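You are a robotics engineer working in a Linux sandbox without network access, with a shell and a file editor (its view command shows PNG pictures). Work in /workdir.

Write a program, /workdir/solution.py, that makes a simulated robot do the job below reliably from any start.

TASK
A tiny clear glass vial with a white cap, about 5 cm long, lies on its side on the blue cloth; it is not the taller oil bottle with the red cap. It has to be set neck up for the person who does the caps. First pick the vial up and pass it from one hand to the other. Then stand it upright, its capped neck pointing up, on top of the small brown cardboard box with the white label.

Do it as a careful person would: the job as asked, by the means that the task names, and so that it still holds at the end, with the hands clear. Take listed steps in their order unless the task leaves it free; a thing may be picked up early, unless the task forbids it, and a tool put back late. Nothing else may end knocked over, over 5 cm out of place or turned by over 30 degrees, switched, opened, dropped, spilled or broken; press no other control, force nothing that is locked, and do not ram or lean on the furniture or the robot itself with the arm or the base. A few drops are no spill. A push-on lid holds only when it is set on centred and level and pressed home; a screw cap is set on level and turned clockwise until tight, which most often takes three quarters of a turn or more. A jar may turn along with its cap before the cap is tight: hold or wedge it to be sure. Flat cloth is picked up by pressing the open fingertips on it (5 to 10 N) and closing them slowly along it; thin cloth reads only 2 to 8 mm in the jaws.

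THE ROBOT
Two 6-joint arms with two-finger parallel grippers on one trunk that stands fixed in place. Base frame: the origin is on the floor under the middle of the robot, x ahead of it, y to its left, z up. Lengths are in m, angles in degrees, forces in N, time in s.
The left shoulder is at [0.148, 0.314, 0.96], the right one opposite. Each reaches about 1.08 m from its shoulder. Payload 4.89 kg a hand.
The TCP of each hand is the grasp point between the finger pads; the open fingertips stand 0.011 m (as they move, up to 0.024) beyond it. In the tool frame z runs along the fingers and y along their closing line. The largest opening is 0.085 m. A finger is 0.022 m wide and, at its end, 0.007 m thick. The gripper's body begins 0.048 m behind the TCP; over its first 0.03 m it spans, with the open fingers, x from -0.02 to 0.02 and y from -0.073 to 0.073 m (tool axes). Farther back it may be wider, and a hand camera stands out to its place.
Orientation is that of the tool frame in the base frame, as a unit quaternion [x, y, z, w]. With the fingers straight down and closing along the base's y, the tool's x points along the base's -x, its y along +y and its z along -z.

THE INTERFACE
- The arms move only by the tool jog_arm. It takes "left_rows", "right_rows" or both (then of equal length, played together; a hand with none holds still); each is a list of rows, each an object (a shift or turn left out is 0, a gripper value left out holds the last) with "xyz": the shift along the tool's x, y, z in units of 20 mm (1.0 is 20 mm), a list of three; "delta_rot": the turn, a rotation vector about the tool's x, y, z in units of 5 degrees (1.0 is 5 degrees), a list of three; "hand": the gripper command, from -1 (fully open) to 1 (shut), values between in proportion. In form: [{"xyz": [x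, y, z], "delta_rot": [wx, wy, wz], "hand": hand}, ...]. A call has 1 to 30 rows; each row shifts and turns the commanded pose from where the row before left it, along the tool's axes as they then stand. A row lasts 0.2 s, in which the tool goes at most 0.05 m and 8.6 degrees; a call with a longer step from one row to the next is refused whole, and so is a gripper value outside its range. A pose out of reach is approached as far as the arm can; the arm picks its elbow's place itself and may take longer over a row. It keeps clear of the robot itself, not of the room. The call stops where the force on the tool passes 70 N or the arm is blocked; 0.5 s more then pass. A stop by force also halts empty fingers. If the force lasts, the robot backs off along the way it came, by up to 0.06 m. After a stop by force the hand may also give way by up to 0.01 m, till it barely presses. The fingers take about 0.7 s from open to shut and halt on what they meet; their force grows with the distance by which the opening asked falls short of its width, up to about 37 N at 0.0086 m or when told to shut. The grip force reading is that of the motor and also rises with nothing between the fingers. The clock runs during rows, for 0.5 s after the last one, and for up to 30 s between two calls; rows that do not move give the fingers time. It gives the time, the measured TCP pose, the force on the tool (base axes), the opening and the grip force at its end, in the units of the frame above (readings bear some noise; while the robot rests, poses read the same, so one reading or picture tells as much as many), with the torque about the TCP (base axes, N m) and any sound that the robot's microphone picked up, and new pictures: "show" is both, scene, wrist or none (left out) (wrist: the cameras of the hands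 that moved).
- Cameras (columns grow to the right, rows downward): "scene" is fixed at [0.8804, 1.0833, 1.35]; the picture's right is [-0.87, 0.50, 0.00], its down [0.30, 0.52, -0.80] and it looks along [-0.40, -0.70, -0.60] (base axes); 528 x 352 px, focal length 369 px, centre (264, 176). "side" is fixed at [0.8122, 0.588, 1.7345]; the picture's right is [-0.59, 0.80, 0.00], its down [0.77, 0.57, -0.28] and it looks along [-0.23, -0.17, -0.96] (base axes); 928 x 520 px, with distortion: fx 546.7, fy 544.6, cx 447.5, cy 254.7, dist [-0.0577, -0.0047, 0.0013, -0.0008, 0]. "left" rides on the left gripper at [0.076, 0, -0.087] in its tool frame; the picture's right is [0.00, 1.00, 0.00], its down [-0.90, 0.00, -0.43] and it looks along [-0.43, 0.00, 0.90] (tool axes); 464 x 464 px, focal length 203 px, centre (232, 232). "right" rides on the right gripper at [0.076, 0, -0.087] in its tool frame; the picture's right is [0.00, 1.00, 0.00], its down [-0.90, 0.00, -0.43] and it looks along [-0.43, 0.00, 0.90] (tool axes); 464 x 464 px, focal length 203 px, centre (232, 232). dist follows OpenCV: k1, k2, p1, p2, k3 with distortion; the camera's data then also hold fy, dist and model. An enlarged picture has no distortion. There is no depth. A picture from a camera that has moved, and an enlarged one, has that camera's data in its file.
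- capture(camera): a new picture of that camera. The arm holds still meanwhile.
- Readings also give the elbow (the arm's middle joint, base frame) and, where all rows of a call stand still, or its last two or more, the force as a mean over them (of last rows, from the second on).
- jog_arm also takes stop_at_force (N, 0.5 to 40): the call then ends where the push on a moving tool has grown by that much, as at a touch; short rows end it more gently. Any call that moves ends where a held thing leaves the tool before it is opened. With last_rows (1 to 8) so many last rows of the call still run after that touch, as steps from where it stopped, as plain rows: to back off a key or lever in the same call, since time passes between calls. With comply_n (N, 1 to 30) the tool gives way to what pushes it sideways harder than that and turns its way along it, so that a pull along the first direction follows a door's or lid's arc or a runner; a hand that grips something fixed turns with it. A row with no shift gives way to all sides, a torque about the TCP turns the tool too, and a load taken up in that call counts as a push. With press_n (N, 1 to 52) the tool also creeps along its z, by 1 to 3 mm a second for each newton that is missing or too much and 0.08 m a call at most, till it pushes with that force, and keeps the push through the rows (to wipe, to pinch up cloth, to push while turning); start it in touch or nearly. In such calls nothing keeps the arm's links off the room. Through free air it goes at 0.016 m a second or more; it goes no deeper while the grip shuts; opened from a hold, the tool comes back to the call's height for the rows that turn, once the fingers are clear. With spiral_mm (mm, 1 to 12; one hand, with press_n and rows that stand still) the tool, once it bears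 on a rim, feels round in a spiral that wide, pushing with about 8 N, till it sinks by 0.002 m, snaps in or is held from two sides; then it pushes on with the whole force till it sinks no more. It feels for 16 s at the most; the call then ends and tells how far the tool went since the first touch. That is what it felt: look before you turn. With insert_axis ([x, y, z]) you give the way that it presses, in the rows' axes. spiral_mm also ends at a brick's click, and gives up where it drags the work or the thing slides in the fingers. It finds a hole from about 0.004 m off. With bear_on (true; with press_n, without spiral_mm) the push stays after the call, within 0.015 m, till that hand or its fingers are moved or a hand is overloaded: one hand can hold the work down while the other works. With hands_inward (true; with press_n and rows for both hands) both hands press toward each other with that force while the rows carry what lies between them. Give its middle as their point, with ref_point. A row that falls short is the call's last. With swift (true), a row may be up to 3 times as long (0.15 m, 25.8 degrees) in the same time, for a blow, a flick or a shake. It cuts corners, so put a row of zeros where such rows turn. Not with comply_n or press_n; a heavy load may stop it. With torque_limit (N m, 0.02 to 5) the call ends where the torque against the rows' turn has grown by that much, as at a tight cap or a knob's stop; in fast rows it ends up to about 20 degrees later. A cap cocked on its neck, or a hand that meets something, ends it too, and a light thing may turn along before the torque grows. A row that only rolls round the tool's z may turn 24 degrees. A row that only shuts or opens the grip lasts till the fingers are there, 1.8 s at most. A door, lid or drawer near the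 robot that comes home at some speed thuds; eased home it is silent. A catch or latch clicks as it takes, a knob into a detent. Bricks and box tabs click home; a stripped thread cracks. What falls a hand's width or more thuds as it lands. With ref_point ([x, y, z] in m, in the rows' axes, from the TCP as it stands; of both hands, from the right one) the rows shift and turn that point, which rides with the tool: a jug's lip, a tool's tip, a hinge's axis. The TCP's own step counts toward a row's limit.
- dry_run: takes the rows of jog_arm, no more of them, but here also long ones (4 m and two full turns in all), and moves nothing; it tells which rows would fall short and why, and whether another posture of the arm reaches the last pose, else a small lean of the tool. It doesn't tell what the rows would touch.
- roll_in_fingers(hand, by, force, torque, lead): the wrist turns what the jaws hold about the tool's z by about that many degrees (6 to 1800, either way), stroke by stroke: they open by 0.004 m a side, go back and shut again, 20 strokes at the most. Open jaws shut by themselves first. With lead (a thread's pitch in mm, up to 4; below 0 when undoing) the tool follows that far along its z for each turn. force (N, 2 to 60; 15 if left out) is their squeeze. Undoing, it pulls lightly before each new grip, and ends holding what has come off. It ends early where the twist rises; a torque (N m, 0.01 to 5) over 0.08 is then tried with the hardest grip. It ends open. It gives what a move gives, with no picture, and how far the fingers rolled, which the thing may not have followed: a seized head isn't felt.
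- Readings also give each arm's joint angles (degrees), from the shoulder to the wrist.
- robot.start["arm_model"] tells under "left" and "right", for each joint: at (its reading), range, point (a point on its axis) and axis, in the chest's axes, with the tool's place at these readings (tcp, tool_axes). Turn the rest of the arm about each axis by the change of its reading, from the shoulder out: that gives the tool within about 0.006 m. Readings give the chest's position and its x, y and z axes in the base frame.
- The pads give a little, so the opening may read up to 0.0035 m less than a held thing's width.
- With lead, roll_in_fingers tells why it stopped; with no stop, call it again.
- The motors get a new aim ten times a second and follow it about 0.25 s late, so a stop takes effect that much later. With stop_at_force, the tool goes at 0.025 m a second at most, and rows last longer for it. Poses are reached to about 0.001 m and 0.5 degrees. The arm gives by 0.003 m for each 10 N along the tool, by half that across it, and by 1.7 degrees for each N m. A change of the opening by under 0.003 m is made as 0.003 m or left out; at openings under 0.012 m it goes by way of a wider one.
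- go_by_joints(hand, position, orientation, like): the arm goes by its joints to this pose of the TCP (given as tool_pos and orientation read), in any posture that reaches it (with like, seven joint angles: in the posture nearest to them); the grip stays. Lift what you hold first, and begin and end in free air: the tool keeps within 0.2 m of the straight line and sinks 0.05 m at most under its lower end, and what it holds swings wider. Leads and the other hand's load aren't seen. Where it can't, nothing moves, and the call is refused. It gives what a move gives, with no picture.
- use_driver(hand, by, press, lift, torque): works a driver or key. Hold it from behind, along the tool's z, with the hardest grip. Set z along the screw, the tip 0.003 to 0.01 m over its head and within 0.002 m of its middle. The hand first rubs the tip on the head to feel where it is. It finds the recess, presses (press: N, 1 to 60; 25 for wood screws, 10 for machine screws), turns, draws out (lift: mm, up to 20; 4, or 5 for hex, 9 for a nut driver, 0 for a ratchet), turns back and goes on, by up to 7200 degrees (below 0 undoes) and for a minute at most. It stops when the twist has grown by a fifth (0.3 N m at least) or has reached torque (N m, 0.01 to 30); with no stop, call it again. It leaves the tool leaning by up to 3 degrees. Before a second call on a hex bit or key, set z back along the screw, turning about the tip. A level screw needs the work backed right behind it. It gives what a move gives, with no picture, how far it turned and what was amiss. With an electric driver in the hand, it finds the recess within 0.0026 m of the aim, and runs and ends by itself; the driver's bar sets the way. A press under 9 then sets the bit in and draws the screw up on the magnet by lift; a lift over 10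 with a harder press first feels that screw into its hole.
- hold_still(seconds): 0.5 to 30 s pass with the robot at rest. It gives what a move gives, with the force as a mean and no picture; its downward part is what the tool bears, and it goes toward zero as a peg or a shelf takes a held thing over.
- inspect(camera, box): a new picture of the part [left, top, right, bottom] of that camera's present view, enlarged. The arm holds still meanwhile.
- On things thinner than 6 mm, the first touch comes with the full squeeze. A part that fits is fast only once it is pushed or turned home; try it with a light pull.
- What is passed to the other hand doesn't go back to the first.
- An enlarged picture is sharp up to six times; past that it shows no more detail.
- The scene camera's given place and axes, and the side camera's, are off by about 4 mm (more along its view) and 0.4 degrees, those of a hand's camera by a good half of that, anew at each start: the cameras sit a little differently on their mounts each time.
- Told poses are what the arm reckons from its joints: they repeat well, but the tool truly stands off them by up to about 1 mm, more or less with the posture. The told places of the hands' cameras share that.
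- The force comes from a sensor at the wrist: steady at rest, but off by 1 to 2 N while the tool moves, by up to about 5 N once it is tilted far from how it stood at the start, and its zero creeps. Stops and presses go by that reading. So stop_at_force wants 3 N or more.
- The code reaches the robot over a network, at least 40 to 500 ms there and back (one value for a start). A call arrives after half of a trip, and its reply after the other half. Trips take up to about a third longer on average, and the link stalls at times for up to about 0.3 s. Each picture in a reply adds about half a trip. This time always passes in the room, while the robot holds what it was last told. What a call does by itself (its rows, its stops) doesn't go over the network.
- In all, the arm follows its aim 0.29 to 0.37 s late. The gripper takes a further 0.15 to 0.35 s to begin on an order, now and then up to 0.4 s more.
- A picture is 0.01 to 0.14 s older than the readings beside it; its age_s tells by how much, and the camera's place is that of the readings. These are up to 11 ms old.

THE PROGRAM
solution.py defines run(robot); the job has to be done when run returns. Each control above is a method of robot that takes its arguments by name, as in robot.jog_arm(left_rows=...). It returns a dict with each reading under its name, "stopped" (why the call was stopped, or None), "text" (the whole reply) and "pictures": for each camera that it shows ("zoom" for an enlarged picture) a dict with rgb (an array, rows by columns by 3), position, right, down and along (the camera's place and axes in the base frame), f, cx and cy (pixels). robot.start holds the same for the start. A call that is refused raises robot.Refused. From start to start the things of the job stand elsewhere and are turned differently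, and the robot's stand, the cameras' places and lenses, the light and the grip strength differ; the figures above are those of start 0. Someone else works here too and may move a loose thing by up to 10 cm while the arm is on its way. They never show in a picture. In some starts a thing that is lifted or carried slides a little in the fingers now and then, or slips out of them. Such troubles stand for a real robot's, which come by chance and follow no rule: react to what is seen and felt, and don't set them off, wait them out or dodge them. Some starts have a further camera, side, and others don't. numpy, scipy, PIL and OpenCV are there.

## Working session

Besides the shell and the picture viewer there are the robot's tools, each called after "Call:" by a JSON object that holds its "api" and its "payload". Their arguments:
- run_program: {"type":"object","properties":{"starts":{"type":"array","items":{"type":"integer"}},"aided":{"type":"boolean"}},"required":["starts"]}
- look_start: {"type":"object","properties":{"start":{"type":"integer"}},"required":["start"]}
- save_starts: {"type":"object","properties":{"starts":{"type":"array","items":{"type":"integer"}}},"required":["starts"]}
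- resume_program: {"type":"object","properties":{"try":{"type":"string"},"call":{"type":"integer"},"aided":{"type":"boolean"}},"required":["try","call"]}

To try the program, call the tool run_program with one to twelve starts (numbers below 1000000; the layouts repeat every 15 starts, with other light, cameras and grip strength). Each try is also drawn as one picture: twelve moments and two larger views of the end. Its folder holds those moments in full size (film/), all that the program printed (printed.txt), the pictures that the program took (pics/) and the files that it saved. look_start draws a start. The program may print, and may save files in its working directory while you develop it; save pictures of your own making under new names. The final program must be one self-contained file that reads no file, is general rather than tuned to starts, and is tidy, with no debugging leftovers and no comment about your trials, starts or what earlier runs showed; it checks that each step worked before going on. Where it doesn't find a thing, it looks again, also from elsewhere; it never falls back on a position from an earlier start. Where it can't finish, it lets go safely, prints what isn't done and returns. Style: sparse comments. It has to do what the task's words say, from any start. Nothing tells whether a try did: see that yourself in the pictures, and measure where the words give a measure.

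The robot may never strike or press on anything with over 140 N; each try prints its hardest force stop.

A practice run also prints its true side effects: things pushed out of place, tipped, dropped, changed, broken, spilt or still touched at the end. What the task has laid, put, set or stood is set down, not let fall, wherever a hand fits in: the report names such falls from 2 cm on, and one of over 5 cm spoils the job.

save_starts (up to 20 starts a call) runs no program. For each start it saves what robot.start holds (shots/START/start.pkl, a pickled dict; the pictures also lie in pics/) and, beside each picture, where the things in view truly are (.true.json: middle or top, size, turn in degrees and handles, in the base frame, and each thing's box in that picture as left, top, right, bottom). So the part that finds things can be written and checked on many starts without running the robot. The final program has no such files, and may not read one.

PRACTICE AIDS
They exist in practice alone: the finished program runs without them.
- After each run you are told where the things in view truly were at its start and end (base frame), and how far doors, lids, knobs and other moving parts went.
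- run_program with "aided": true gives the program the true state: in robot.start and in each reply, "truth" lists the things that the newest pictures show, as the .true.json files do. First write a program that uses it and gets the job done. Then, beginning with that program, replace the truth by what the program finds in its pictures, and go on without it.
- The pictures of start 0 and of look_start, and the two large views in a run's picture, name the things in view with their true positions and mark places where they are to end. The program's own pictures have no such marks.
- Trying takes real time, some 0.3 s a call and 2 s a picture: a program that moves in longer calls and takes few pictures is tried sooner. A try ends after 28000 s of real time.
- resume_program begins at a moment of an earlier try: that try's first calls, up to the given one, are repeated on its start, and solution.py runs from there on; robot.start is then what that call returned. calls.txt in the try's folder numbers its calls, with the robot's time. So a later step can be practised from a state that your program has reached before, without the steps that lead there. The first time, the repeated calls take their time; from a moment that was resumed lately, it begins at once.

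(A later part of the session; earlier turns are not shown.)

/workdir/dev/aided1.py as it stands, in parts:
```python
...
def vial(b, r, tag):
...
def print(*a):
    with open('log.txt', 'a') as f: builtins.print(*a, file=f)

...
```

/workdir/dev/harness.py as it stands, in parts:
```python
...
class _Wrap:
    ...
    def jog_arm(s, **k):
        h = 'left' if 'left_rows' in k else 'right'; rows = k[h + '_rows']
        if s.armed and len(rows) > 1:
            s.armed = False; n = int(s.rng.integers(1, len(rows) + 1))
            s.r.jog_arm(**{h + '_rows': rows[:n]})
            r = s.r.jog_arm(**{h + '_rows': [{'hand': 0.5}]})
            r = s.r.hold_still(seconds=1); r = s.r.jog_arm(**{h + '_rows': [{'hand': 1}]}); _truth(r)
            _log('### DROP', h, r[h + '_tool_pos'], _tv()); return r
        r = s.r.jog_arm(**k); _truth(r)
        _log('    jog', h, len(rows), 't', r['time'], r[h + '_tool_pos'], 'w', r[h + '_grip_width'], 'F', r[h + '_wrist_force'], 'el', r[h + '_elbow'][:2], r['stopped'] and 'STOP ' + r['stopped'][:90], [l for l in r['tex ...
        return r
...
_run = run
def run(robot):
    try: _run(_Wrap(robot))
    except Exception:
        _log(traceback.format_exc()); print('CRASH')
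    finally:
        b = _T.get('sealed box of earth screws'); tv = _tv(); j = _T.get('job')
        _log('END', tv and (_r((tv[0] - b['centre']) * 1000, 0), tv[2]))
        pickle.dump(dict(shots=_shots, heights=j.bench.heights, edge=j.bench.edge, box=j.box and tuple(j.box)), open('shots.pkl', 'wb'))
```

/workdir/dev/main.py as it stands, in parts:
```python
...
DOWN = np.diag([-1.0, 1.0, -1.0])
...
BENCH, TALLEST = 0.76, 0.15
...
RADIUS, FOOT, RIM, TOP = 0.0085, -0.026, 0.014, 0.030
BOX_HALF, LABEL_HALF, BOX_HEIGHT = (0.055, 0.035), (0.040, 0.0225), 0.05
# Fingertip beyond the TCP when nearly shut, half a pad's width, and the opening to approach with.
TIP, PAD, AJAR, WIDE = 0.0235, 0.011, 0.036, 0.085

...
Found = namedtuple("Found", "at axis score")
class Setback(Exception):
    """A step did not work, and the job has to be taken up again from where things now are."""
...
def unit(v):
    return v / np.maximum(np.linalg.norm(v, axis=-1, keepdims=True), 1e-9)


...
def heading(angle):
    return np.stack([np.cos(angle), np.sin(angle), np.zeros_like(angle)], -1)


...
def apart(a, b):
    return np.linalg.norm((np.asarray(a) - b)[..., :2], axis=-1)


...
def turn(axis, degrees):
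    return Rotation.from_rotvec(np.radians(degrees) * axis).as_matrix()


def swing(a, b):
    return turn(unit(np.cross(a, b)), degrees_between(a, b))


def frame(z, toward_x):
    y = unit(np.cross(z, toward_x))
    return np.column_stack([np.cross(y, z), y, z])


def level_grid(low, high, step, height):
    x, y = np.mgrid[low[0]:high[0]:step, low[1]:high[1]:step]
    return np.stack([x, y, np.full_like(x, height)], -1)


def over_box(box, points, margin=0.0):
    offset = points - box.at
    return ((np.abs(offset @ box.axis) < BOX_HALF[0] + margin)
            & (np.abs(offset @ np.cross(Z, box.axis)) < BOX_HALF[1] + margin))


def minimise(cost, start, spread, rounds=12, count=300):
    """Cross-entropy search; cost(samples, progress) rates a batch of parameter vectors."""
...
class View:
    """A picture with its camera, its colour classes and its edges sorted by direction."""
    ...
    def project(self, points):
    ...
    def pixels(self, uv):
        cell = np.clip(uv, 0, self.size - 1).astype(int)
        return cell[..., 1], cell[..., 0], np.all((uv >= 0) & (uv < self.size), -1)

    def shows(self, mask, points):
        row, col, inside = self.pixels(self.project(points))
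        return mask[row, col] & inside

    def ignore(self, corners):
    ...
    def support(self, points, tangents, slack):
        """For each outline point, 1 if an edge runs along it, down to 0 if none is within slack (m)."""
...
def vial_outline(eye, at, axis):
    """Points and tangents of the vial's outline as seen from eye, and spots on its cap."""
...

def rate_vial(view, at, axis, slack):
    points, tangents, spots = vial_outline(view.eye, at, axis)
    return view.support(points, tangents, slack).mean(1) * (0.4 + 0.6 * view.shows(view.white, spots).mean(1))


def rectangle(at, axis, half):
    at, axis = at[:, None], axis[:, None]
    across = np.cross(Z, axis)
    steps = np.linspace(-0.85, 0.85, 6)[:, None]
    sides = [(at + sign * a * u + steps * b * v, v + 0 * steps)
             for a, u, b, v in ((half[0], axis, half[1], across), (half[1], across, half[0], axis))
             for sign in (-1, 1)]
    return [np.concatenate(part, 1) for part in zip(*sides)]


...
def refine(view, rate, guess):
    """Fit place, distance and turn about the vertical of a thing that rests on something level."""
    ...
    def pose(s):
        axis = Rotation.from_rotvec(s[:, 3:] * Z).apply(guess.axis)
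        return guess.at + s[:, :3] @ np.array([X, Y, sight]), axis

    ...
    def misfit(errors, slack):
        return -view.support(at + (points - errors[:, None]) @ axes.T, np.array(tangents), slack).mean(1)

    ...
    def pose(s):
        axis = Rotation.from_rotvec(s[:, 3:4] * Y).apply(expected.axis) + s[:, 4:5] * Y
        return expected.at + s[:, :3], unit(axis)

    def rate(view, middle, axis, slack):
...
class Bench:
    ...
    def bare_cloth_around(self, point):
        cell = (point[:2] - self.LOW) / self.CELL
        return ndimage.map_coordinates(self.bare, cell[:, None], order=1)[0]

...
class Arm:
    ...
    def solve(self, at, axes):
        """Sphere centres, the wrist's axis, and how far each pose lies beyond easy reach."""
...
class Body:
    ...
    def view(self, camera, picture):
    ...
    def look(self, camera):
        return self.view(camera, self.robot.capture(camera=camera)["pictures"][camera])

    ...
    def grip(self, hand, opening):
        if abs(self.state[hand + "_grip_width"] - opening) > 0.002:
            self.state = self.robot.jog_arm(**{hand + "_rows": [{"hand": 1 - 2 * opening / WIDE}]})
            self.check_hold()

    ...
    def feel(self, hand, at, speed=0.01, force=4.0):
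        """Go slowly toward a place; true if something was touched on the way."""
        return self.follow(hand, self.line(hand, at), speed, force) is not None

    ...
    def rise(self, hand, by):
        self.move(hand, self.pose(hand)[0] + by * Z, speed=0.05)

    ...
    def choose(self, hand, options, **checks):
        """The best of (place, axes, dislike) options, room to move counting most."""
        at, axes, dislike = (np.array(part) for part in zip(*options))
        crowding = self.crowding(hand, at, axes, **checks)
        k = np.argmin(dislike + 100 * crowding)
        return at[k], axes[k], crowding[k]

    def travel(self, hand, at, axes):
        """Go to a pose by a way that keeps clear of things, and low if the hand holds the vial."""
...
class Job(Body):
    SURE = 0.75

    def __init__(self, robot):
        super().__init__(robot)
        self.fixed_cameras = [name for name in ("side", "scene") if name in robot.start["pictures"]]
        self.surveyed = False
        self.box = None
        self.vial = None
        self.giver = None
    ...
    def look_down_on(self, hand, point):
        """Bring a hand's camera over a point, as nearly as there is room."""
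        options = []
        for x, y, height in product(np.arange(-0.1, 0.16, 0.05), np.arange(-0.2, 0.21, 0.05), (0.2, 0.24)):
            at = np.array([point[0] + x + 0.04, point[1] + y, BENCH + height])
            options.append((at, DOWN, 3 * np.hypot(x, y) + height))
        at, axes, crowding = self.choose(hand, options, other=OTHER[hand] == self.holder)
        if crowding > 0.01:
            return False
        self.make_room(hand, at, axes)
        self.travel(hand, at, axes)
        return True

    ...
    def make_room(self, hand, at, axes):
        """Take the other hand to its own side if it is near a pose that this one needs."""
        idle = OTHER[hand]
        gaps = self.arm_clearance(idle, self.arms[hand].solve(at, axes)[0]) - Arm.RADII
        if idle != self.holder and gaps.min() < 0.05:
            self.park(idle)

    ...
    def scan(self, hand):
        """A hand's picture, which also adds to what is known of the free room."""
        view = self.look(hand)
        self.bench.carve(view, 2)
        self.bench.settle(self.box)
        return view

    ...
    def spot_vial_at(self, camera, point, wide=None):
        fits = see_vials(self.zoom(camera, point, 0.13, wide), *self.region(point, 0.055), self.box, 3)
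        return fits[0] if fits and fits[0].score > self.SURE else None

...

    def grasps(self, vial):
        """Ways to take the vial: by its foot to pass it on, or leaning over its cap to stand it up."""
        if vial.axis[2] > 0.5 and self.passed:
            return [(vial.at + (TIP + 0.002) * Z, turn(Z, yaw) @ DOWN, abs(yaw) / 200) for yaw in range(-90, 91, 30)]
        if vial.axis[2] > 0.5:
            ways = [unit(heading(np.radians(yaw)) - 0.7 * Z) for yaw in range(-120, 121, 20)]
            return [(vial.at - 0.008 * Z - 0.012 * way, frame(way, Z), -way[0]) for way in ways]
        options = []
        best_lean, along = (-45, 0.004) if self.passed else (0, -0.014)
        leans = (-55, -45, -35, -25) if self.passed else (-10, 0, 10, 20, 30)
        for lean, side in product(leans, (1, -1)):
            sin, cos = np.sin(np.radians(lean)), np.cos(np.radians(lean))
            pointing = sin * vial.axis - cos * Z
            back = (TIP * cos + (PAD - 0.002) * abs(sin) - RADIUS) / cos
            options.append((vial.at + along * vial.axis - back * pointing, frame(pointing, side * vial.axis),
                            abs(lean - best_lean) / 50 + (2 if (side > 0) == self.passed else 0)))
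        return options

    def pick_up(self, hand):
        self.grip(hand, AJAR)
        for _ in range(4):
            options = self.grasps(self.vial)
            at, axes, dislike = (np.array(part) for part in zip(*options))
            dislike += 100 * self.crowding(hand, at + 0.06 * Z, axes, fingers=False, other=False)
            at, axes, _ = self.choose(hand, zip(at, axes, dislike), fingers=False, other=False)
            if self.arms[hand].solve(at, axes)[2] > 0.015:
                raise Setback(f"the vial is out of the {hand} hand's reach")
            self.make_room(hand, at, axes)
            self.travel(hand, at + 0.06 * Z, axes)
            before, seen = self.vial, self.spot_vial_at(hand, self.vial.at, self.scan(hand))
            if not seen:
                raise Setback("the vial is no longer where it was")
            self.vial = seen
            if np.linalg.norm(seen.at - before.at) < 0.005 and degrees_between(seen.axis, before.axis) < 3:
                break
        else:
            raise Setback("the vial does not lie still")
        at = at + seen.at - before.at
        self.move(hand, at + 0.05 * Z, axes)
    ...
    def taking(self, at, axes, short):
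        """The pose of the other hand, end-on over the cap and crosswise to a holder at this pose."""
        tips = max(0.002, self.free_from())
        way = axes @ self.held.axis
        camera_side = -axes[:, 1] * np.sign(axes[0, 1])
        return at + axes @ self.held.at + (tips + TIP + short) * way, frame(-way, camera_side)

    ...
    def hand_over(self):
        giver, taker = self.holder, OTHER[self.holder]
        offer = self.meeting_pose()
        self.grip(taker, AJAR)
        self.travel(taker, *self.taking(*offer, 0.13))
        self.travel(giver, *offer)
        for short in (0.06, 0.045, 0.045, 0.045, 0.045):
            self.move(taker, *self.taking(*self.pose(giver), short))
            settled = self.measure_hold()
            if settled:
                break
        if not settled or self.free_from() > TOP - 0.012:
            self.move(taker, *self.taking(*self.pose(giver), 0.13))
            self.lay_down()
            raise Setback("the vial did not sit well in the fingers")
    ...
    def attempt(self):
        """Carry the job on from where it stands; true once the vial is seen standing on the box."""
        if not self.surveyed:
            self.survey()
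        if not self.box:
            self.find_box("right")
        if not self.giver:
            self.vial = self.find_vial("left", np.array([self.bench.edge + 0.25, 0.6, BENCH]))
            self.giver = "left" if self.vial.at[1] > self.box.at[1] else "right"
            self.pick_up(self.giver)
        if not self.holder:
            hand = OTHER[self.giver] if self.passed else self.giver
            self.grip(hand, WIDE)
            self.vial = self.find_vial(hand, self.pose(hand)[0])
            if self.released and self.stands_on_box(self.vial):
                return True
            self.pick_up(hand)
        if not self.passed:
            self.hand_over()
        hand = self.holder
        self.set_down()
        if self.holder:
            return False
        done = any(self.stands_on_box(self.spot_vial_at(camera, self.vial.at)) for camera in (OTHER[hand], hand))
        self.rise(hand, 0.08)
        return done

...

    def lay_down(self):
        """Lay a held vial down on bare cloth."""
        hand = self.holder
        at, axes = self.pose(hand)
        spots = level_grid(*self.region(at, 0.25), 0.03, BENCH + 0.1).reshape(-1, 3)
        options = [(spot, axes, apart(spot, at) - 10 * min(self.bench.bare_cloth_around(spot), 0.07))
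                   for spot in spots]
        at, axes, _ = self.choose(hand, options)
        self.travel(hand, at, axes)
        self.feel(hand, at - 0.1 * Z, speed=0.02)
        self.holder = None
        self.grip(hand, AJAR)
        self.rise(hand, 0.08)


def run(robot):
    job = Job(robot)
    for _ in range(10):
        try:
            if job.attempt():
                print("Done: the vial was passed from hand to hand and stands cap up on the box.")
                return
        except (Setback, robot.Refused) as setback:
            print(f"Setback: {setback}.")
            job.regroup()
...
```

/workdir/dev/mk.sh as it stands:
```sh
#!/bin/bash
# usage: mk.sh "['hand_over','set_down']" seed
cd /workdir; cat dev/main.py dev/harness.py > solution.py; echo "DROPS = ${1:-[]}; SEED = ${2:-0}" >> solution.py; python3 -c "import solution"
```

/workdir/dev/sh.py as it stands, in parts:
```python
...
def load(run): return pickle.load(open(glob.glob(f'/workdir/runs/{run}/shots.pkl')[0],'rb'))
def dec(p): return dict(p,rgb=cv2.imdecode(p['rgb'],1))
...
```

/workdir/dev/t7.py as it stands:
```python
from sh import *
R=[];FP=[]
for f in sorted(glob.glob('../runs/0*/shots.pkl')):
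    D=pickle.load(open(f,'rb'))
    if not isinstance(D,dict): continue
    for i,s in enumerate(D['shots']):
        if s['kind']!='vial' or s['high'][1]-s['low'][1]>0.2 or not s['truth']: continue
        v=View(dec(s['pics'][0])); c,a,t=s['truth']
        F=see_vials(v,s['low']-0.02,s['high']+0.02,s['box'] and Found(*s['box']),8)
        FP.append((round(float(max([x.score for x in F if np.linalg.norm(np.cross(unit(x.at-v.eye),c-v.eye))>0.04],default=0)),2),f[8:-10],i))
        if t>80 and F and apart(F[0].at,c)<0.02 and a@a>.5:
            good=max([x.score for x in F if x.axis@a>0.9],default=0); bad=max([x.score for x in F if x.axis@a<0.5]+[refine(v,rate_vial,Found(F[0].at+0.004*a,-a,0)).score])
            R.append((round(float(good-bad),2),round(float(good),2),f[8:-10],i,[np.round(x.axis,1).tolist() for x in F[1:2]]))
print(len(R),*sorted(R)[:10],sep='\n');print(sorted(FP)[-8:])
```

View /tmp/a.png

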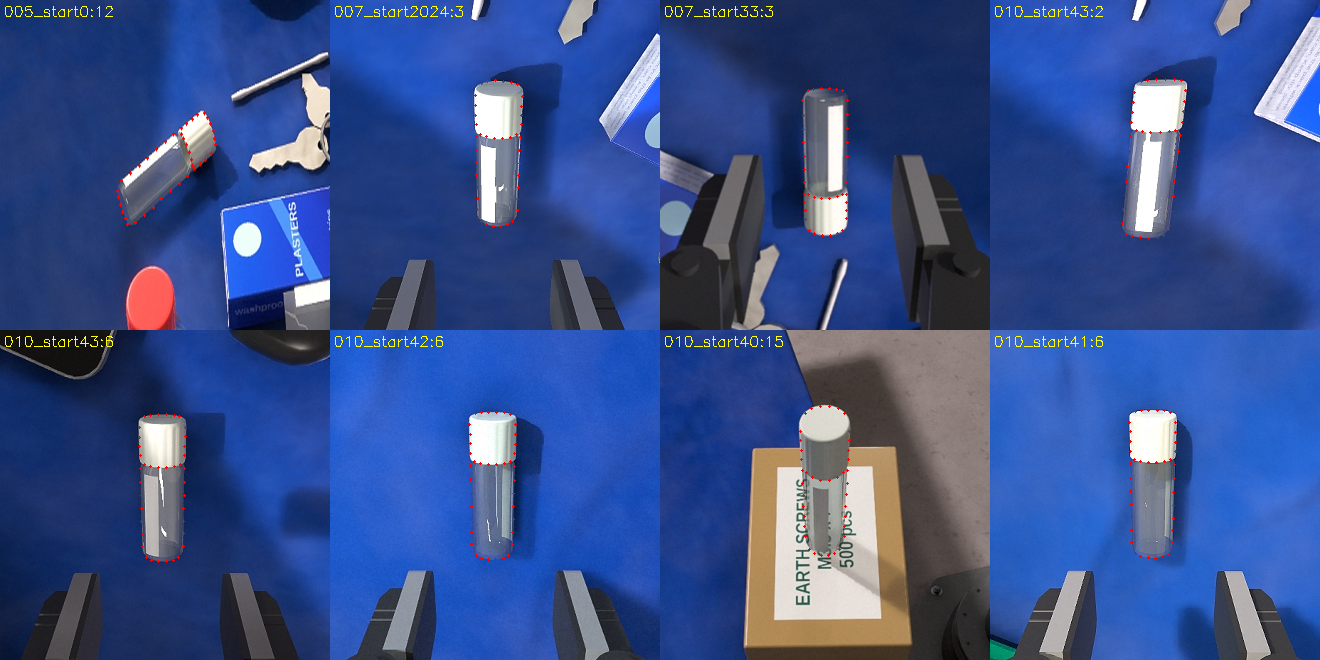

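```bash
cd /workdir/dev && cat > ed.py <<'E'
class Ed:
    def __init__(s,f='/workdir/dev/main.py'): s.f=f; s.s=open(f).read()
    def rep(s,a,b):
        assert s.s.count(a)==1,(s.s.count(a),a); s.s=s.s.replace(a,b)
    def between(s,a,b,new):
        i=s.s.index(a); j=s.s.index(b,i); s.s=s.s[:i]+new+s.s[j:]
    def save(s): open(s.f,'w').write(s.s)
E
python3 - <<'E'
from ed import Ed
e=Ed()
e.between("def rate_vial(","def rectangle(",'''def rate_vial(view, at, axis, slack):
    """How well the outline fits; less if the cap is not white or, on a lying vial, darker than the foot."""
    points, tangents, spots = vial_outline(view.eye, at, axis)
    cap, foot = (np.sort(view.shows(view.rgb[..., 0], end), 1)[:, 3]
                 for end in (spots, spots + (FOOT - RIM) * axis[:, None]))
    backward = (foot > 1.3 * cap) & (axis[:, 2] < 0.5)
    white = view.shows(view.white, spots).mean(1) * ~backward
    return view.support(points, tangents, slack).mean(1) * (0.4 + 0.6 * white)


''')
e.rep('''    def shows(self, mask, points):
        row, col, inside = self.pixels(self.project(points))
        return mask[row, col] & inside
''','''    def shows(self, layer, points):
        row, col, inside = self.pixels(self.project(points))
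        return layer[row, col] * inside
''')
e.rep("SURE = 0.75","SURE = 0.7")
e.rep('''        self.grip(taker, AJAR)
        self.travel(taker, *self.taking(*offer, 0.13))
        self.travel(giver, *offer)
''','''        self.make_room(giver, *offer)
        self.travel(giver, *offer)
        self.grip(taker, AJAR)
        self.travel(taker, *self.taking(*offer, 0.1))
''')
e.save()
E
python3 t7.py | sed -n '1,4p;$p'; cd ..; bash dev/mk.sh "['set_down']" 2
```

```text
59
(0.26, 0.93, '007_start77719', 4, [[0.0, 0.0, 1.0]])
(0.29, 0.95, '008_start77719', 4, [[0.0, 0.0, 1.0]])
(0.32, 0.94, '009_start1007', 3, [[0.2, -1.0, 0.0]])
[(0.49, '009_start29', 2), (0.5, '005_start1', 2), (0.5, '007_start29', 2), (0.51, '005_start0', 7), (0.52, '005_start0', 5), (0.54, '005_start0', 3), (0.55, '005_start0', 2), (0.58, '005_start0', 4)]
```

Call:
{"api": "run_program", "payload": {"starts": [44,45,46], "aided": true}}

```text
start 44: the program ran to its end; ended at 137 s after 99 calls; force stops 0; side effects: none; picture: runs/011_start44/film.png
truly, at the start (base frame, m): small glass vial middle [0.671, 0.726, 0.768], turned 95.0 degrees; sealed box of earth screws middle [0.594, 0.007, 0.785], turned 59.0 degrees; steel bracket middle [0.8, -0.122, 0.781], turned -157.0 degrees; steel bracket middle [0.807, -0.148, 0.802], turned -140.0 degrees; steel bracket middle [0.782, -0.162, 0.774], turned -50.0 degrees; phone middle [0.549, 0.564, 0.764], turned -90.0 degrees; steel bracket middle [0.819, -0.162, 0.78], turned -176.0 degrees; glasses case lid middle [0.532, 0.65, 0.783], turned to -0.0 degrees (shut 0.0, open 115.0); steel bracket middle [0.843, -0.137, 0.77], turned -107.0 degrees; steel bracket middle [0.834, -0.18, 0.793], turned -23.0 degrees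; glasses case middle [0.532, 0.65, 0.767], turned -91.0 degrees; steel bracket middle [0.762, 0.264, 0.77], turned -45.0 degrees; steel bracket middle [0.811, -0.242, 0.778], turned 32.0 degrees; steel bracket middle [0.896, -0.136, 0.77], turned -103.0 degrees; bent steel bracket middle [0.831, -0.253, 0.782], turned -48.0 degrees; steel bracket middle [0.787, 0.3, 0.77], turned 136.0 degrees
truly, at the end (base frame, m): small glass vial middle [0.602, 0.217, 0.768], turned 178.0 degrees; sealed box of earth screws middle [0.594, 0.007, 0.785], turned 59.0 degrees; white vial cap middle [0.603, 0.24, 0.768], turned 178.0 degrees; steel bracket middle [0.762, 0.264, 0.77], turned -45.0 degrees; steel bracket middle [0.787, 0.3, 0.77], turned 136.0 degrees; steel bracket middle [0.745, 0.446, 0.816], turned -44.0 degrees; steel bracket middle [0.763, 0.473, 0.813], turned -31.0 degrees; steel bracket middle [0.775, 0.409, 0.808], turned -74.0 degrees; phone middle [0.549, 0.564, 0.764], turned -90.0 degrees; steel bracket middle [0.789, 0.436, 0.819], turned -34.0 degrees; steel bracket middle [0.8, 0.391, 0.795], turned -28.0 degrees; steel bracket middle [0.777, 0.447, 0.787], turned -41.0 degrees; steel bracket middle [0.792, 0.423, 0.794], turned -36.0 degrees; steel bracket middle [0.816, 0.432, 0.806], turned -25.0 degrees; glasses case lid middle [0.532, 0.65, 0.783], turned to -0.0 degrees (shut 0.0, open 115.0); steel bracket middle [0.803, 0.466, 0.788], turned -50.0 degrees
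truly, parts that move: glasses case lid turns from 0 (shut) to 115 (open) degrees: -0 at the start, -0 to -0 on the way, -0 at the end; door key turns from -35 (shut) to 35 (open) degrees: -0 at the start, -0 to -0 on the way, -0 at the end; padlock key turns from -35 (shut) to 35 (open) degrees: 0 at the start, 0 to 0 on the way, 0 at the end; locker key turns from -35 (shut) to 35 (open) degrees: -0 at the start, -0 to -0 on the way, -0 at the end; red key fob turns from -35 (shut) to 35 (open) degrees: 0 at the start, 0 to 0 on the way, 0 at the end
Setback: the vial slipped out of the fingers.
Setback: the vial is out of the right hand's reach.
Setback: the vial is out of the right hand's reach.
Setback: the vial is out of the right hand's reach.
Setback: the vial is out of the right hand's reach.
Setback: the vial is out of the right hand's reach.
Setback: the vial is out of the right hand's reach.
Setback: the vial is out of the right hand's reach.
Setback: the vial is out of the right hand's reach.
Setback: the vial is out of the right hand's reach.
Not done: standing the vial on the box.

start 45: the program ran to its end; ended at 80 s after 68 calls; force stops 0; side effects: none; picture: runs/011_start45/film.png
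truly, at the start (base frame, m): small glass vial middle [0.771, 0.726, 0.768], turned 95.0 degrees; sealed box of earth screws middle [0.542, 0.191, 0.785], turned 6.0 degrees; phone middle [0.649, 0.564, 0.764], turned -89.0 degrees; glasses case lid middle [0.631, 0.65, 0.783], turned to -0.0 degrees (shut 0.0, open 115.0); glasses case middle [0.631, 0.65, 0.767], turned -90.0 degrees; steel bracket middle [0.9, -0.121, 0.781], turned -157.0 degrees; steel bracket middle [0.882, -0.162, 0.774], turned -50.0 degrees; steel bracket middle [0.907, -0.147, 0.802], turned -140.0 degrees
truly, at the end (base frame, m): small glass vial middle [0.544, 0.191, 0.836], turned 155.0 degrees; sealed box of earth screws middle [0.542, 0.191, 0.785], turned 6.0 degrees; white vial cap middle [0.544, 0.191, 0.858], turned 155.0 degrees; phone middle [0.649, 0.564, 0.764], turned -89.0 degrees; steel bracket middle [0.845, 0.446, 0.816], turned -44.0 degrees; glasses case lid middle [0.631, 0.65, 0.783], turned to -0.0 degrees (shut 0.0, open 115.0); glasses case middle [0.631, 0.65, 0.767], turned -90.0 degrees; steel bracket middle [0.862, 0.264, 0.77], turned -45.0 degrees; steel bracket middle [0.875, 0.409, 0.808], turned -74.0 degrees; steel bracket middle [0.863, 0.473, 0.813], turned -31.0 degrees; steel bracket middle [0.886, 0.3, 0.77], turned 136.0 degrees; steel bracket middle [0.877, 0.447, 0.787], turned -41.0 degrees; steel bracket middle [0.889, 0.436, 0.819], turned -34.0 degrees; steel bracket middle [0.892, 0.423, 0.794], turned -36.0 degrees; steel bracket middle [0.9, 0.391, 0.795], turned -28.0 degrees; steel bracket middle [0.916, 0.432, 0.806], turned -25.0 degrees
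truly, parts that move: glasses case lid turns from 0 (shut) to 115 (open) degrees: -0 at the start, -0 to -0 on the way, -0 at the end; door key turns from -35 (shut) to 35 (open) degrees: -0 at the start, -0 to -0 on the way, -0 at the end; padlock key turns from -35 (shut) to 35 (open) degrees: 0 at the start, 0 to 0 on the way, 0 at the end; locker key turns from -35 (shut) to 35 (open) degrees: -0 at the start, -0 to -0 on the way, -0 at the end; red key fob turns from -35 (shut) to 35 (open) degrees: 0 at the start, 0 to 0 on the way, 0 at the end; phone volume key slides from 0 (shut) to 1 (open) mm: -0 at the start, -0 to -0 on the way, -0 at the end
Setback: the right arm did not get where it should (out of reach).
Done: the vial was passed from hand to hand and stands cap up on the box.

start 46: the program ran to its end; ended at 222 s after 163 calls; force stops 0; side effects: none; picture: runs/011_start46/film.png
truly, at the start (base frame, m): small glass vial middle [0.671, 0.726, 0.768], turned 95.0 degrees; sealed box of earth screws middle [0.506, 0.208, 0.785], turned -53.0 degrees; phone middle [0.549, 0.564, 0.764], turned -89.0 degrees; steel bracket middle [0.8, -0.121, 0.781], turned -157.0 degrees; glasses case lid middle [0.531, 0.65, 0.783], turned to -0.0 degrees (shut 0.0, open 115.0); steel bracket middle [0.807, -0.147, 0.802], turned -140.0 degrees; steel bracket middle [0.782, -0.162, 0.774], turned -50.0 degrees; glasses case middle [0.531, 0.65, 0.767], turned -90.0 degrees; steel bracket middle [0.819, -0.161, 0.78], turned -176.0 degrees; steel bracket middle [0.843, -0.137, 0.77], turned -107.0 degrees; steel bracket middle [0.762, 0.264, 0.77], turned -45.0 degrees; steel bracket middle [0.811, -0.242, 0.778], turned 32.0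 degrees; folded tissue middle [0.516, 0.762, 0.766], its own corners [[0.476, 0.789, 0.76], [0.475, 0.787, 0.761], [0.475, 0.785, 0.761], [0.479, 0.79, 0.762]], 27% lying open; cotton swab middle [0.589, 0.718, 0.762], turned 170.0 degrees; steel bracket middle [0.896, -0.136, 0.77], turned -103.0 degrees; padlock key middle [0.575, 0.738, 0.761], turned to 0.0 degrees (shut -35.0, open 35.0)
truly, at the end (base frame, m): small glass vial middle [0.54, 0.253, 0.786], turned 161.0 degrees; sealed box of earth screws middle [0.506, 0.208, 0.785], turned -53.0 degrees; white vial cap middle [0.54, 0.253, 0.808], turned 161.0 degrees; phone power key middle [0.565, 0.526, 0.765], slid to -0.0 (shut 0.0, open 0.001); phone volume key middle [0.594, 0.526, 0.765], slid to -0.0 (shut 0.0, open 0.001); phone middle [0.549, 0.564, 0.764], turned -89.0 degrees; steel bracket middle [0.745, 0.446, 0.816], turned -44.0 degrees; steel bracket middle [0.763, 0.473, 0.813], turned -31.0 degrees; steel bracket middle [0.775, 0.409, 0.808], turned -74.0 degrees; steel bracket middle [0.789, 0.436, 0.819], turned -34.0 degrees; glasses case lid middle [0.531, 0.65, 0.783], turned to -0.0 degrees (shut 0.0, open 115.0); steel bracket middle [0.777, 0.447, 0.787], turned -41.0 degrees; glasses case middle [0.531, 0.65, 0.767], turned -90.0 degrees; steel bracket middle [0.792, 0.423, 0.794], turned -36.0 degrees; steel bracket middle [0.762, 0.264, 0.77], turned -45.0 degrees; steel bracket middle [0.8, 0.391, 0.795], turned -28.0 degrees
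truly, parts that move: glasses case lid turns from 0 (shut) to 115 (open) degrees: -0 at the start, -0 to -0 on the way, -0 at the end; padlock key turns from -35 (shut) to 35 (open) degrees: 0 at the start, 0 to 0 on the way, 0 at the end; door key turns from -35 (shut) to 35 (open) degrees: -0 at the start, -0 to -0 on the way, -0 at the end; locker key turns from -35 (shut) to 35 (open) degrees: -0 at the start, -0 to -0 on the way, -0 at the end; red key fob turns from -35 (shut) to 35 (open) degrees: 0 at the start, 0 to 0 on the way, 0 at the end; phone power key slides from 0 (shut) to 1 (open) mm: -0 at the start, -0 to -0 on the way, -0 at the end; phone volume key slides from 0 (shut) to 1 (open) mm: -0 at the start, -0 to -0 on the way, -0 at the end
Setback: the vial slipped out of the fingers.
Setback: the hand met something beside the vial.
Setback: the vial is no longer where it was.
Setback: the vial is no longer where it was.
Setback: the hand met something beside the vial.
Setback: the vial is no longer where it was.
Setback: the vial is no longer where it was.
Setback: the vial is no longer where it was.
Setback: the hand met something beside the vial.
Setback: the vial is no longer where it was.
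Not done: standing the vial on the box.
```

```bash
cd /workdir; sed -n '/^set_down/,$p' runs/011_start45/log.txt | head -9 | cut -c1-150;  sed -n '/DROP/,$p' runs/011_start46/log.txt | grep -v "see_box\|^attempt\|^regroup" | sed 's/ el .*\] / /' | cut -c1-140 | head -30; cd dev; python3 sh.py /tmp/a.png 4 330 011_start46:$(sed -n '/DROP/,$p' ../runs/011_start46/log.txt | grep -o "see_vials #[0-9]*" | head -8 | cut -d'#' -f2 | paste -sd,)
```

```text
set_down  edge 0.502 vial ([0.663, 0.32, 0.815], [0.0, -0.75, 0.66])
  see_box #5 0.1s None ERR None
  see_box #6 0.2s [0.544, 0.1934, 0.8123] [1.0, 0.09, 0.0] 0.66 ERR [2.0, 2.4, 2.3]
### DROP right [0.5654, 0.2209, 0.8859] (array([0.565, 0.227, 0.837]), array([ 0.        , -0.09053575,  0.99589321]), 5)
SETBACK the right arm did not get where it should (out of reach)
regroup  edge 0.502 vial ([0.565, 0.227, 0.837], [0.0, -0.09, 1.0])
    jog left 7 t 56.5 [0.6624, 0.3981, 0.9008] w 0.0364 F [0.8, -2.1, 3.2] el [0.2372, 0.4999] None 
    jog right 3 t 57.8 [0.5656, 0.2208, 0.9006] w 0.0172 F [-0.1, 0.7, -0.2] el [0.288, -0.2189] None 
attempt  edge 0.502 vial ([0.565, 0.227, 0.851], [0.0, -0.09, 1.0])
### DROP right [0.541, 0.2493, 0.882] (array([0.54 , 0.253, 0.786]), array([0., 0., 1.]), 0)
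SETBACK the vial slipped out of the fingers
    jog left 7 t 74.3 [0.5626, 0.4391, 0.9] w 0.036 F [0.1, -1.0, -0.7] None 
    jog right 1 t 76.0 [0.541, 0.2493, 0.8819] w 0.036 F [-0.2, 0.3, 0.3] None 
    jog right 3 t 77.6 [0.541, 0.2498, 0.8993] w 0.036 F [-0.2, 0.1, -0.1] None 
    jog right 1 t 79.5 [0.5409, 0.2499, 0.8992] w 0.0853 F [-0.1, -0.2, 0.1] None 
find_vial right edge 0.402 vial ([0.54, 0.253, 0.786], [0.0, 0.0, 1.0])
    jog right 4 t 81.2 [0.58, 0.2497, 0.9603] w 0.0853 F [-0.1, 0.2, 0.0] None 
  see_vials #9 0.8s wide [0.537, 0.2529, 0.8006] [0.0, 0.0, 1.0] 0.81 [0.59, 0.59, 0.56, 0.55, 0.53, 0.49, 0.47] ERR [-3.0, -0.1, 14.6]
  see_vials #10 0.2s zoom [0.5371, 0.2527, 0.7961] [0.0, 0.0, 1.0] 0.94 [0.38, 0.31] ERR [-2.9, -0.3, 10.1]
pick_up right edge 0.402 vial ([0.54, 0.253, 0.786], [0.0, 0.0, 1.0])
    jog right 1 t 84.9 [0.58, 0.2497, 0.9604] w 0.0357 F [-0.2, 0.2, -0.2] None 
    jog right 4 t 86.6 [0.5369, 0.2526, 0.8817] w 0.0357 F [0.0, -0.7, 0.3] None 
  see_vials #11 0.2s zoom [0.5394, 0.2539, 0.7851] [0.0, 0.0, 1.0] 0.75 [0.39, 0.3] ERR [-0.6, 0.9, -0.9]
    jog right 2 t 89.1 [0.54, 0.254, 0.8709] w 0.0357 F [0.3, 0.0, 0.5] None 
  see_vials #12 0.2s zoom [0.5401, 0.2539, 0.784] [0.0, 0.0, 1.0] 0.74 [0.5, 0.37] ERR [0.1, 0.9, -2.0]
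    jog right 2 t 91.5 [0.5404, 0.2534, 0.8592] w 0.0357 F [0.1, 0.2, 0.2] None 
    jog right 10 t 94.0 [0.5402, 0.2545, 0.8329] w 0.036 F [-0.5, -0.1, 2.5] STOP stopped in row 8 (right hand): the force on the tool chang
SETBACK the hand met something beside the vial
    jog right 8 t 96.5 [0.5399, 0.2543, 0.8928] w 0.036 F [0.1, 0.6, -0.4] None 
    jog right 1 t 98.2 [0.5399, 0.2543, 0.8927] w 0.0847 F [0.5, 0.2, 0.1] None 
find_vial right edge 0.402 vial ([0.54, 0.253, 0.786], [0.0, 0.0, 1.0])
    jog right 4 t 100.0 [0.58, 0.2537, 0.9597] w 0.0847 F [-0.3, 0.2, -0.2] None 
  see_vials #13 0.7s wide [0.5385, 0.2528, 0.7964] [0.0, 0.0, 1.0] 0.74 [0.6, 0.57, 0.57, 0.56, 0.49, 0.49, 0.4] ERR [-1.5, -0.2, 10.4]
  see_vials #14 0.2s zoom [0.537, 0.253, 0.7993] [0.0, 0.0, 1.0] 0.91 [0.4, 0.35] ERR [-3.0, 0.0, 13.3]
pick_up right edge 0.402 vial ([0.54, 0.253, 0.786], [0.0, 0.0, 1.0])
    jog right 1 t 103.8 [0.5801, 0.2542, 0.9599] w 0.0364 F [0.2, 0.0, -0.2] None 
    jog right 4 t 105.5 [0.5374, 0.2535, 0.8847] w 0.0364 F [0.5, -0.3, -0.1] None 
  see_vials #15 0.2s zoom [0.5445, 0.2534, 0.7776] [0.0, 0.0, 1.0] 0.71 [0.51, 0.3] ERR [4.5, 0.4, -8.4]
    jog right 6 t 108.8 [0.5442, 0.253, 0.8632] w 0.0364 F [0.4, 0.1, 0.1] None 
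```

View /tmp/a.png

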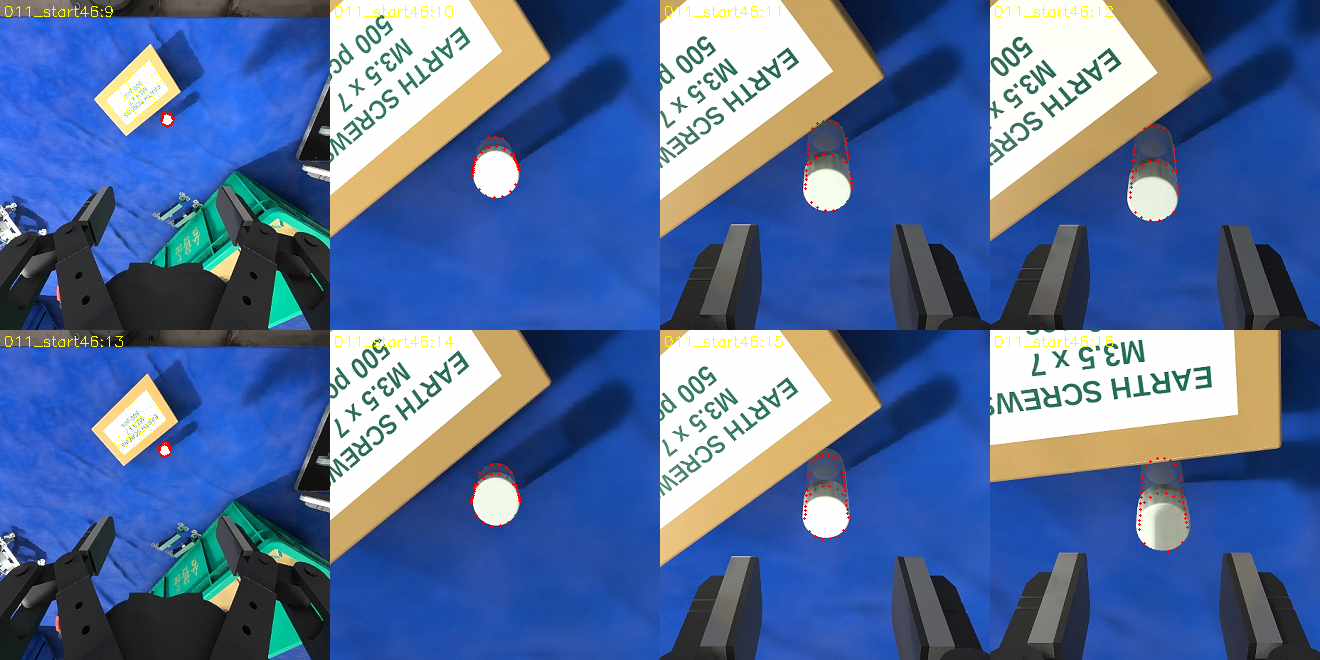

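```bash
cd /workdir/dev && python3 - <<'E'
from ed import Ed
e=Ed()
e.rep("RADIUS, FOOT, RIM, TOP = 0.0085, -0.026, 0.014, 0.030","RADIUS, GLASS, FOOT, RIM, TOP = 0.0085, 0.008, -0.026, 0.014, 0.030")
e.rep("# The vial's radius, and the places","# The radii of the vial's cap and glass, and the places")
e.rep('''    points = [at + lengths[:, None] * axis + sign * RADIUS * side for sign in (-1, 1)]
''','''    radii = np.where(lengths > RIM, RADIUS, GLASS)
    points = [at + lengths[:, None] * axis + sign * radii[:, None] * side for sign in (-1, 1)]
''')
e.rep('''    for level, far in ((TOP, height > TOP), (RIM, False), (FOOT, height < FOOT)):''','''    for level, radius, far in ((TOP, KA * RADIUS, height > TOP), (RIM, KB * RADIUS, False), (FOOT, KC * GLASS, height < FOOT)):''')
e.rep("0.93 * RADIUS * (np.cos(arc) * out","radius * (np.cos(arc) * out")
e.rep('''    best, cost = minimise(lambda s, done: -rate(view, *pose(s), 0.004 - 0.0032 * done),
                          np.zeros(4), [0.002, 0.002, 0.008, 0.1])
''','''    def misfit(s, done):
        return 0.012 * np.log1p((s[:, 2] / 0.004) ** 2) - rate(view, *pose(s), 0.004 - 0.0032 * done)

    best, cost = minimise(misfit, np.zeros(4), [0.002, 0.002, 0.008, 0.1])
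''')
e.save()
E
cat > t8.py <<'E'
from sh import *
import main
S=[]
for f in sorted(glob.glob('../runs/0*/shots.pkl')):
    D=pickle.load(open(f,'rb'))
    if not isinstance(D,dict): continue
    for i,s in enumerate(D['shots'][:22]):
        if s['kind']!='vial' or s['high'][1]-s['low'][1]>0.2 or not s['truth'] or not s['out']: continue
        c,a,t=s['truth']; o=Found(*s['out'][0])
        if apart(o.at,c)<0.02 and (t<5 or len(S)%3==0 or i%2):
            v=View(dec(s['pics'][0])); g=o.at+(v.eye-o.at)*(c[2]-o.at[2])/(v.eye-o.at)[2]
            S.append((v,Found(g,o.axis,0),c,0 if t>5 else 1 if c[2]>0.8 else 2))
for G,ka,kb,kc in [(0.0085,.93,.93,.93),(0.008,.93,.93,.93),(0.008,.97,1,.97),(0.008,1,1,1),(0.0078,.97,1,.97),(0.0082,.97,1,.97),(0.008,.97,1,.88)]:
    main.GLASS,main.KA,main.KB,main.KC=G,ka,kb,kc
    R=np.array([(k,(r:=refine(v,rate_vial,g)).score,1000*(r.at[2]-c[2])) for v,g,c,k in S])
    print(G,ka,kb,kc,*['| %.3f min %.2f dz %.1f+-%.1f'%(R[m,1].mean(),R[m,1].min(),R[m,2].mean(),R[m,2].std()) for m in (R[:,0]==k for k in range(3))])
E
python3 t8.py
```

```text
0.0085 0.93 0.93 0.93 | 0.943 min 0.90 dz 1.0+-0.7 | 0.851 min 0.78 dz 0.7+-0.7 | 0.771 min 0.58 dz 0.2+-3.6
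0.008 0.93 0.93 0.93 | 0.920 min 0.84 dz 1.1+-0.7 | 0.846 min 0.79 dz 1.1+-0.5 | 0.696 min 0.57 dz 0.7+-3.5
0.008 0.97 1 0.97 | 0.916 min 0.83 dz 0.6+-0.6 | 0.863 min 0.80 dz 0.6+-0.5 | 0.765 min 0.55 dz 0.9+-4.0
0.008 1 1 1 | 0.912 min 0.83 dz 0.2+-0.6 | 0.860 min 0.79 dz 0.1+-0.5 | 0.775 min 0.60 dz -0.7+-4.9
0.0078 0.97 1 0.97 | 0.919 min 0.83 dz 0.8+-0.6 | 0.854 min 0.79 dz 0.5+-0.5 | 0.723 min 0.61 dz 1.0+-4.4
0.0082 0.97 1 0.97 | 0.912 min 0.85 dz 0.6+-0.7 | 0.862 min 0.81 dz 0.5+-0.5 | 0.790 min 0.59 dz -0.2+-4.1
0.008 0.97 1 0.88 | 0.918 min 0.85 dz 1.3+-0.8 | 0.849 min 0.80 dz 0.4+-0.5 | 0.729 min 0.61 dz -0.1+-3.7
```

```bash
cd /workdir/dev && python3 - <<'E'
from ed import Ed
e=Ed('t8.py')
e.between("for G,ka","    R=np.array","""for r_,G,ka,kb,kc in [(.0085,.0085,1,1,.95),(.0087,.0085,.97,1,.95),(.0087,.0085,1,1,.97),(.0087,.0085,.97,.97,.97),(.009,.0085,.97,1,.95),(.0087,.0087,.97,.97,.97),(.0085,.0085,1,1,1)]:
    main.RADIUS,main.GLASS,main.KA,main.KB,main.KC=r_,G,ka,kb,kc; print(r_,end=' ')
""")
e.s+='''
for v,g,c,k in S:
    if k==2:
        r=refine(v,rate_vial,g); p,t,sp=vial_outline(v.eye,r.at[None],r.axis[None]); print(round(r.score,2),v.shows(v.white,sp).mean().round(2),''.join(str(int(x*9.9)) for x in v.support(p,t,0.0008)[0]))
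'''
e.save()
E
python3 t8.py
```

```text
0.0085 0.0085 1 1 0.95 | 0.939 min 0.89 dz 0.4+-0.6 | 0.876 min 0.76 dz 0.0+-0.6 | 0.812 min 0.53 dz -1.7+-4.6
0.0087 0.0085 0.97 1 0.95 | 0.959 min 0.91 dz 0.3+-0.5 | 0.885 min 0.81 dz 0.1+-0.5 | 0.840 min 0.56 dz -1.5+-4.3
0.0087 0.0085 1 1 0.97 | 0.954 min 0.91 dz 0.0+-0.6 | 0.875 min 0.75 dz -0.2+-0.6 | 0.837 min 0.57 dz -2.0+-4.9
0.0087 0.0085 0.97 0.97 0.97 | 0.959 min 0.91 dz 0.2+-0.6 | 0.889 min 0.81 dz -0.0+-0.5 | 0.818 min 0.54 dz -1.8+-4.3
0.009 0.0085 0.97 1 0.95 | 0.956 min 0.92 dz -0.1+-0.6 | 0.863 min 0.79 dz -0.6+-0.6 | 0.802 min 0.64 dz -3.1+-4.7
0.0087 0.0087 0.97 0.97 0.97 | 0.955 min 0.92 dz -0.2+-0.6 | 0.875 min 0.76 dz -0.4+-0.5 | 0.831 min 0.57 dz -2.3+-4.9
0.0085 0.0085 1 1 1 | 0.930 min 0.88 dz 0.0+-0.6 | 0.869 min 0.78 dz -0.3+-0.5 | 0.825 min 0.57 dz -2.3+-5.4
0.94 1.0 7778899989999888888889999999999699989999
0.72 1.0 7888899986895888881099553699888880975050
0.78 1.0 8988998998698989890599668898986983984080
0.92 1.0 4578998899979898888999999999889999899999
0.84 1.0 8759958888989887588899999999899999999000
0.57 1.0 8894552200089880000999986589888580808577
0.92 1.0 8589998989989885758888998899999899998999
0.8 1.0 8888888889988888456266999999998888999000
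0.93 1.0 7775799999999898788889999999899999899999
```

```bash
cd /workdir/dev && python3 - <<'E'
from ed import Ed
e=Ed()
e.rep("RADIUS, GLASS, FOOT, RIM, TOP = 0.0085, 0.008,","RADIUS, CAP, FOOT, RIM, TOP = 0.0085, 0.0087,")
e.rep("vial's cap and glass,","vial's glass and cap,")
e.rep("np.where(lengths > RIM, RADIUS, GLASS)","np.where(lengths > RIM, CAP, RADIUS)")
e.rep("((TOP, KA * RADIUS, height > TOP), (RIM, KB * RADIUS, False), (FOOT, KC * GLASS, height < FOOT))","((TOP, CAP, height > TOP), (RIM, CAP, False), (FOOT, RADIUS, height < FOOT))")
e.rep("+ radius * (np.cos(arc) * out","+ 0.97 * radius * (np.cos(arc) * out")
e.rep("SURE = 0.7\n","SURE = 0.68\n")
e.between("    def grasps(","            self.make_room(hand, at, axes)\n            self.travel(hand, at + 0.06",'''    def grasps(self, vial):
        """Ways to take the vial: by its foot to pass it on, or leaning over its cap to stand it up."""
        if vial.axis[2] > 0.5 and self.passed:
            return [(vial.at + (TIP + 0.002) * Z, turn(Z, yaw) @ DOWN, abs(yaw) / 200) for yaw in range(-90, 91, 15)]
        if vial.axis[2] > 0.5:
            ways = [unit(heading(np.radians(yaw)) - 0.7 * Z) for yaw in range(-120, 121, 20)]
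            return [(vial.at - 0.008 * Z - 0.012 * way, frame(way, Z), -way[0]) for way in ways]
        options = []
        leans = (-55, -45, -35, -25, 0, 20) if self.passed else (-10, 0, 10, 20, 30)
        grips = (0.004, -0.004, -0.012) if self.passed else (-0.014, -0.008, -0.002)
        for lean, along, side in product(leans, grips, (1, -1)):
            sin, cos = np.sin(np.radians(lean)), np.cos(np.radians(lean))
            pointing = sin * vial.axis - cos * Z
            back = (TIP * cos + (PAD - 0.002) * abs(sin) - RADIUS) / cos
            dislike = abs(lean + 45) / 50 + (lean >= 0) if self.passed else abs(lean) / 50 + 2 * (side < 0)
            options.append((vial.at + along * vial.axis - back * pointing, frame(pointing, side * vial.axis),
                            dislike + 30 * abs(along - grips[0])))
        return options

    def best_grasp(self, hand, view):
        """The grasp with the most room for the arm, and with fingers that come down on bare cloth."""
        at, axes, dislike = (np.array(part) for part in zip(*self.grasps(self.vial)))
        outer = AJAR / 2 + 0.009
        tips = at[:, None] + list(product((-PAD, 0, PAD), (-outer, outer), [TIP])) @ np.swapaxes(axes, 1, 2)
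        on_box = over_box(self.box, tips, 0.002) & (tips[..., 2] < BENCH + BOX_HEIGHT - 0.012)
        dislike += 6 * on_box.any(1) - 3 * view.shows(view.cloth, tips).mean(1)
        dislike += 100 * self.crowding(hand, at + 0.06 * Z, axes, fingers=False, other=False)
        at, axes, crowding = self.choose(hand, zip(at, axes, dislike), fingers=False, other=False)
        if crowding > 2.2 * self.MARGIN or self.arms[hand].solve(at, axes)[2] > 0.015:
            raise Setback(f"the {hand} hand cannot get at the vial")
        return at, axes

    def pick_up(self, hand):
        self.grip(hand, AJAR)
        view = self.look(hand)
        for _ in range(4):
            at, axes = self.best_grasp(hand, view)
''')
e.rep('''            before, seen = self.vial, self.spot_vial_at(hand, self.vial.at, self.scan(hand))
''','''            view = self.scan(hand)
            before, seen = self.vial, self.spot_vial_at(hand, self.vial.at, view)
''')
e.rep("0.0235, 0.011, 0.036, 0.085","0.0235, 0.011, 0.032, 0.085")
e.between("    def lay_down(","def run(",'''    def lay_down(self):
        """Put the held vial down on bare cloth, its cap up or toward the arm, where it is easy to take."""
        hand = self.holder
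        here, axes = self.pose(hand)
        way = axes @ self.held.axis
        axes = swing(way, Z if self.held.axis[2] < -0.9 else unit(way * (X + Y))) @ axes
        spots = level_grid((self.bench.edge + 0.08, -0.2), (0.85, 0.6), 0.04, BENCH + 0.06)
        options = []
        for spot, yaw in product(spots.reshape(-1, 3), range(0, 360, 45)):
            turned = turn(Z, yaw) @ axes
            homeward = turned @ self.held.axis @ unit(self.arms[hand].base - spot)
            bare = min(self.bench.bare_cloth_around(spot), 0.1)
            options.append((spot - turned @ self.held.at, turned, apart(spot, here) - 10 * bare - 0.3 * homeward))
        at, axes, _ = self.choose(hand, options, other=False)
        self.make_room(hand, at, axes)
        self.travel(hand, at, axes)
        if not self.feel(hand, at - 0.065 * Z, speed=0.012):
            raise Setback("the vial did not meet the cloth")
        self.holder = None
        self.grip(hand, AJAR)
        self.rise(hand, 0.08)


''')
e.rep('''        if not self.passed:
            self.hand_over()
        hand = self.holder
''','''        if not self.passed:
            self.hand_over()
        if self.held.axis[2] > -0.3:
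            self.lay_down()
            return False
        hand = self.holder
''')
e.save()
h=Ed('harness.py')
h.rep("'hand': 0.5}","'hand': 0.2}")
h.save()
E
cd ..; bash dev/mk.sh "['set_down']" 2
```

```text
(no output)
```

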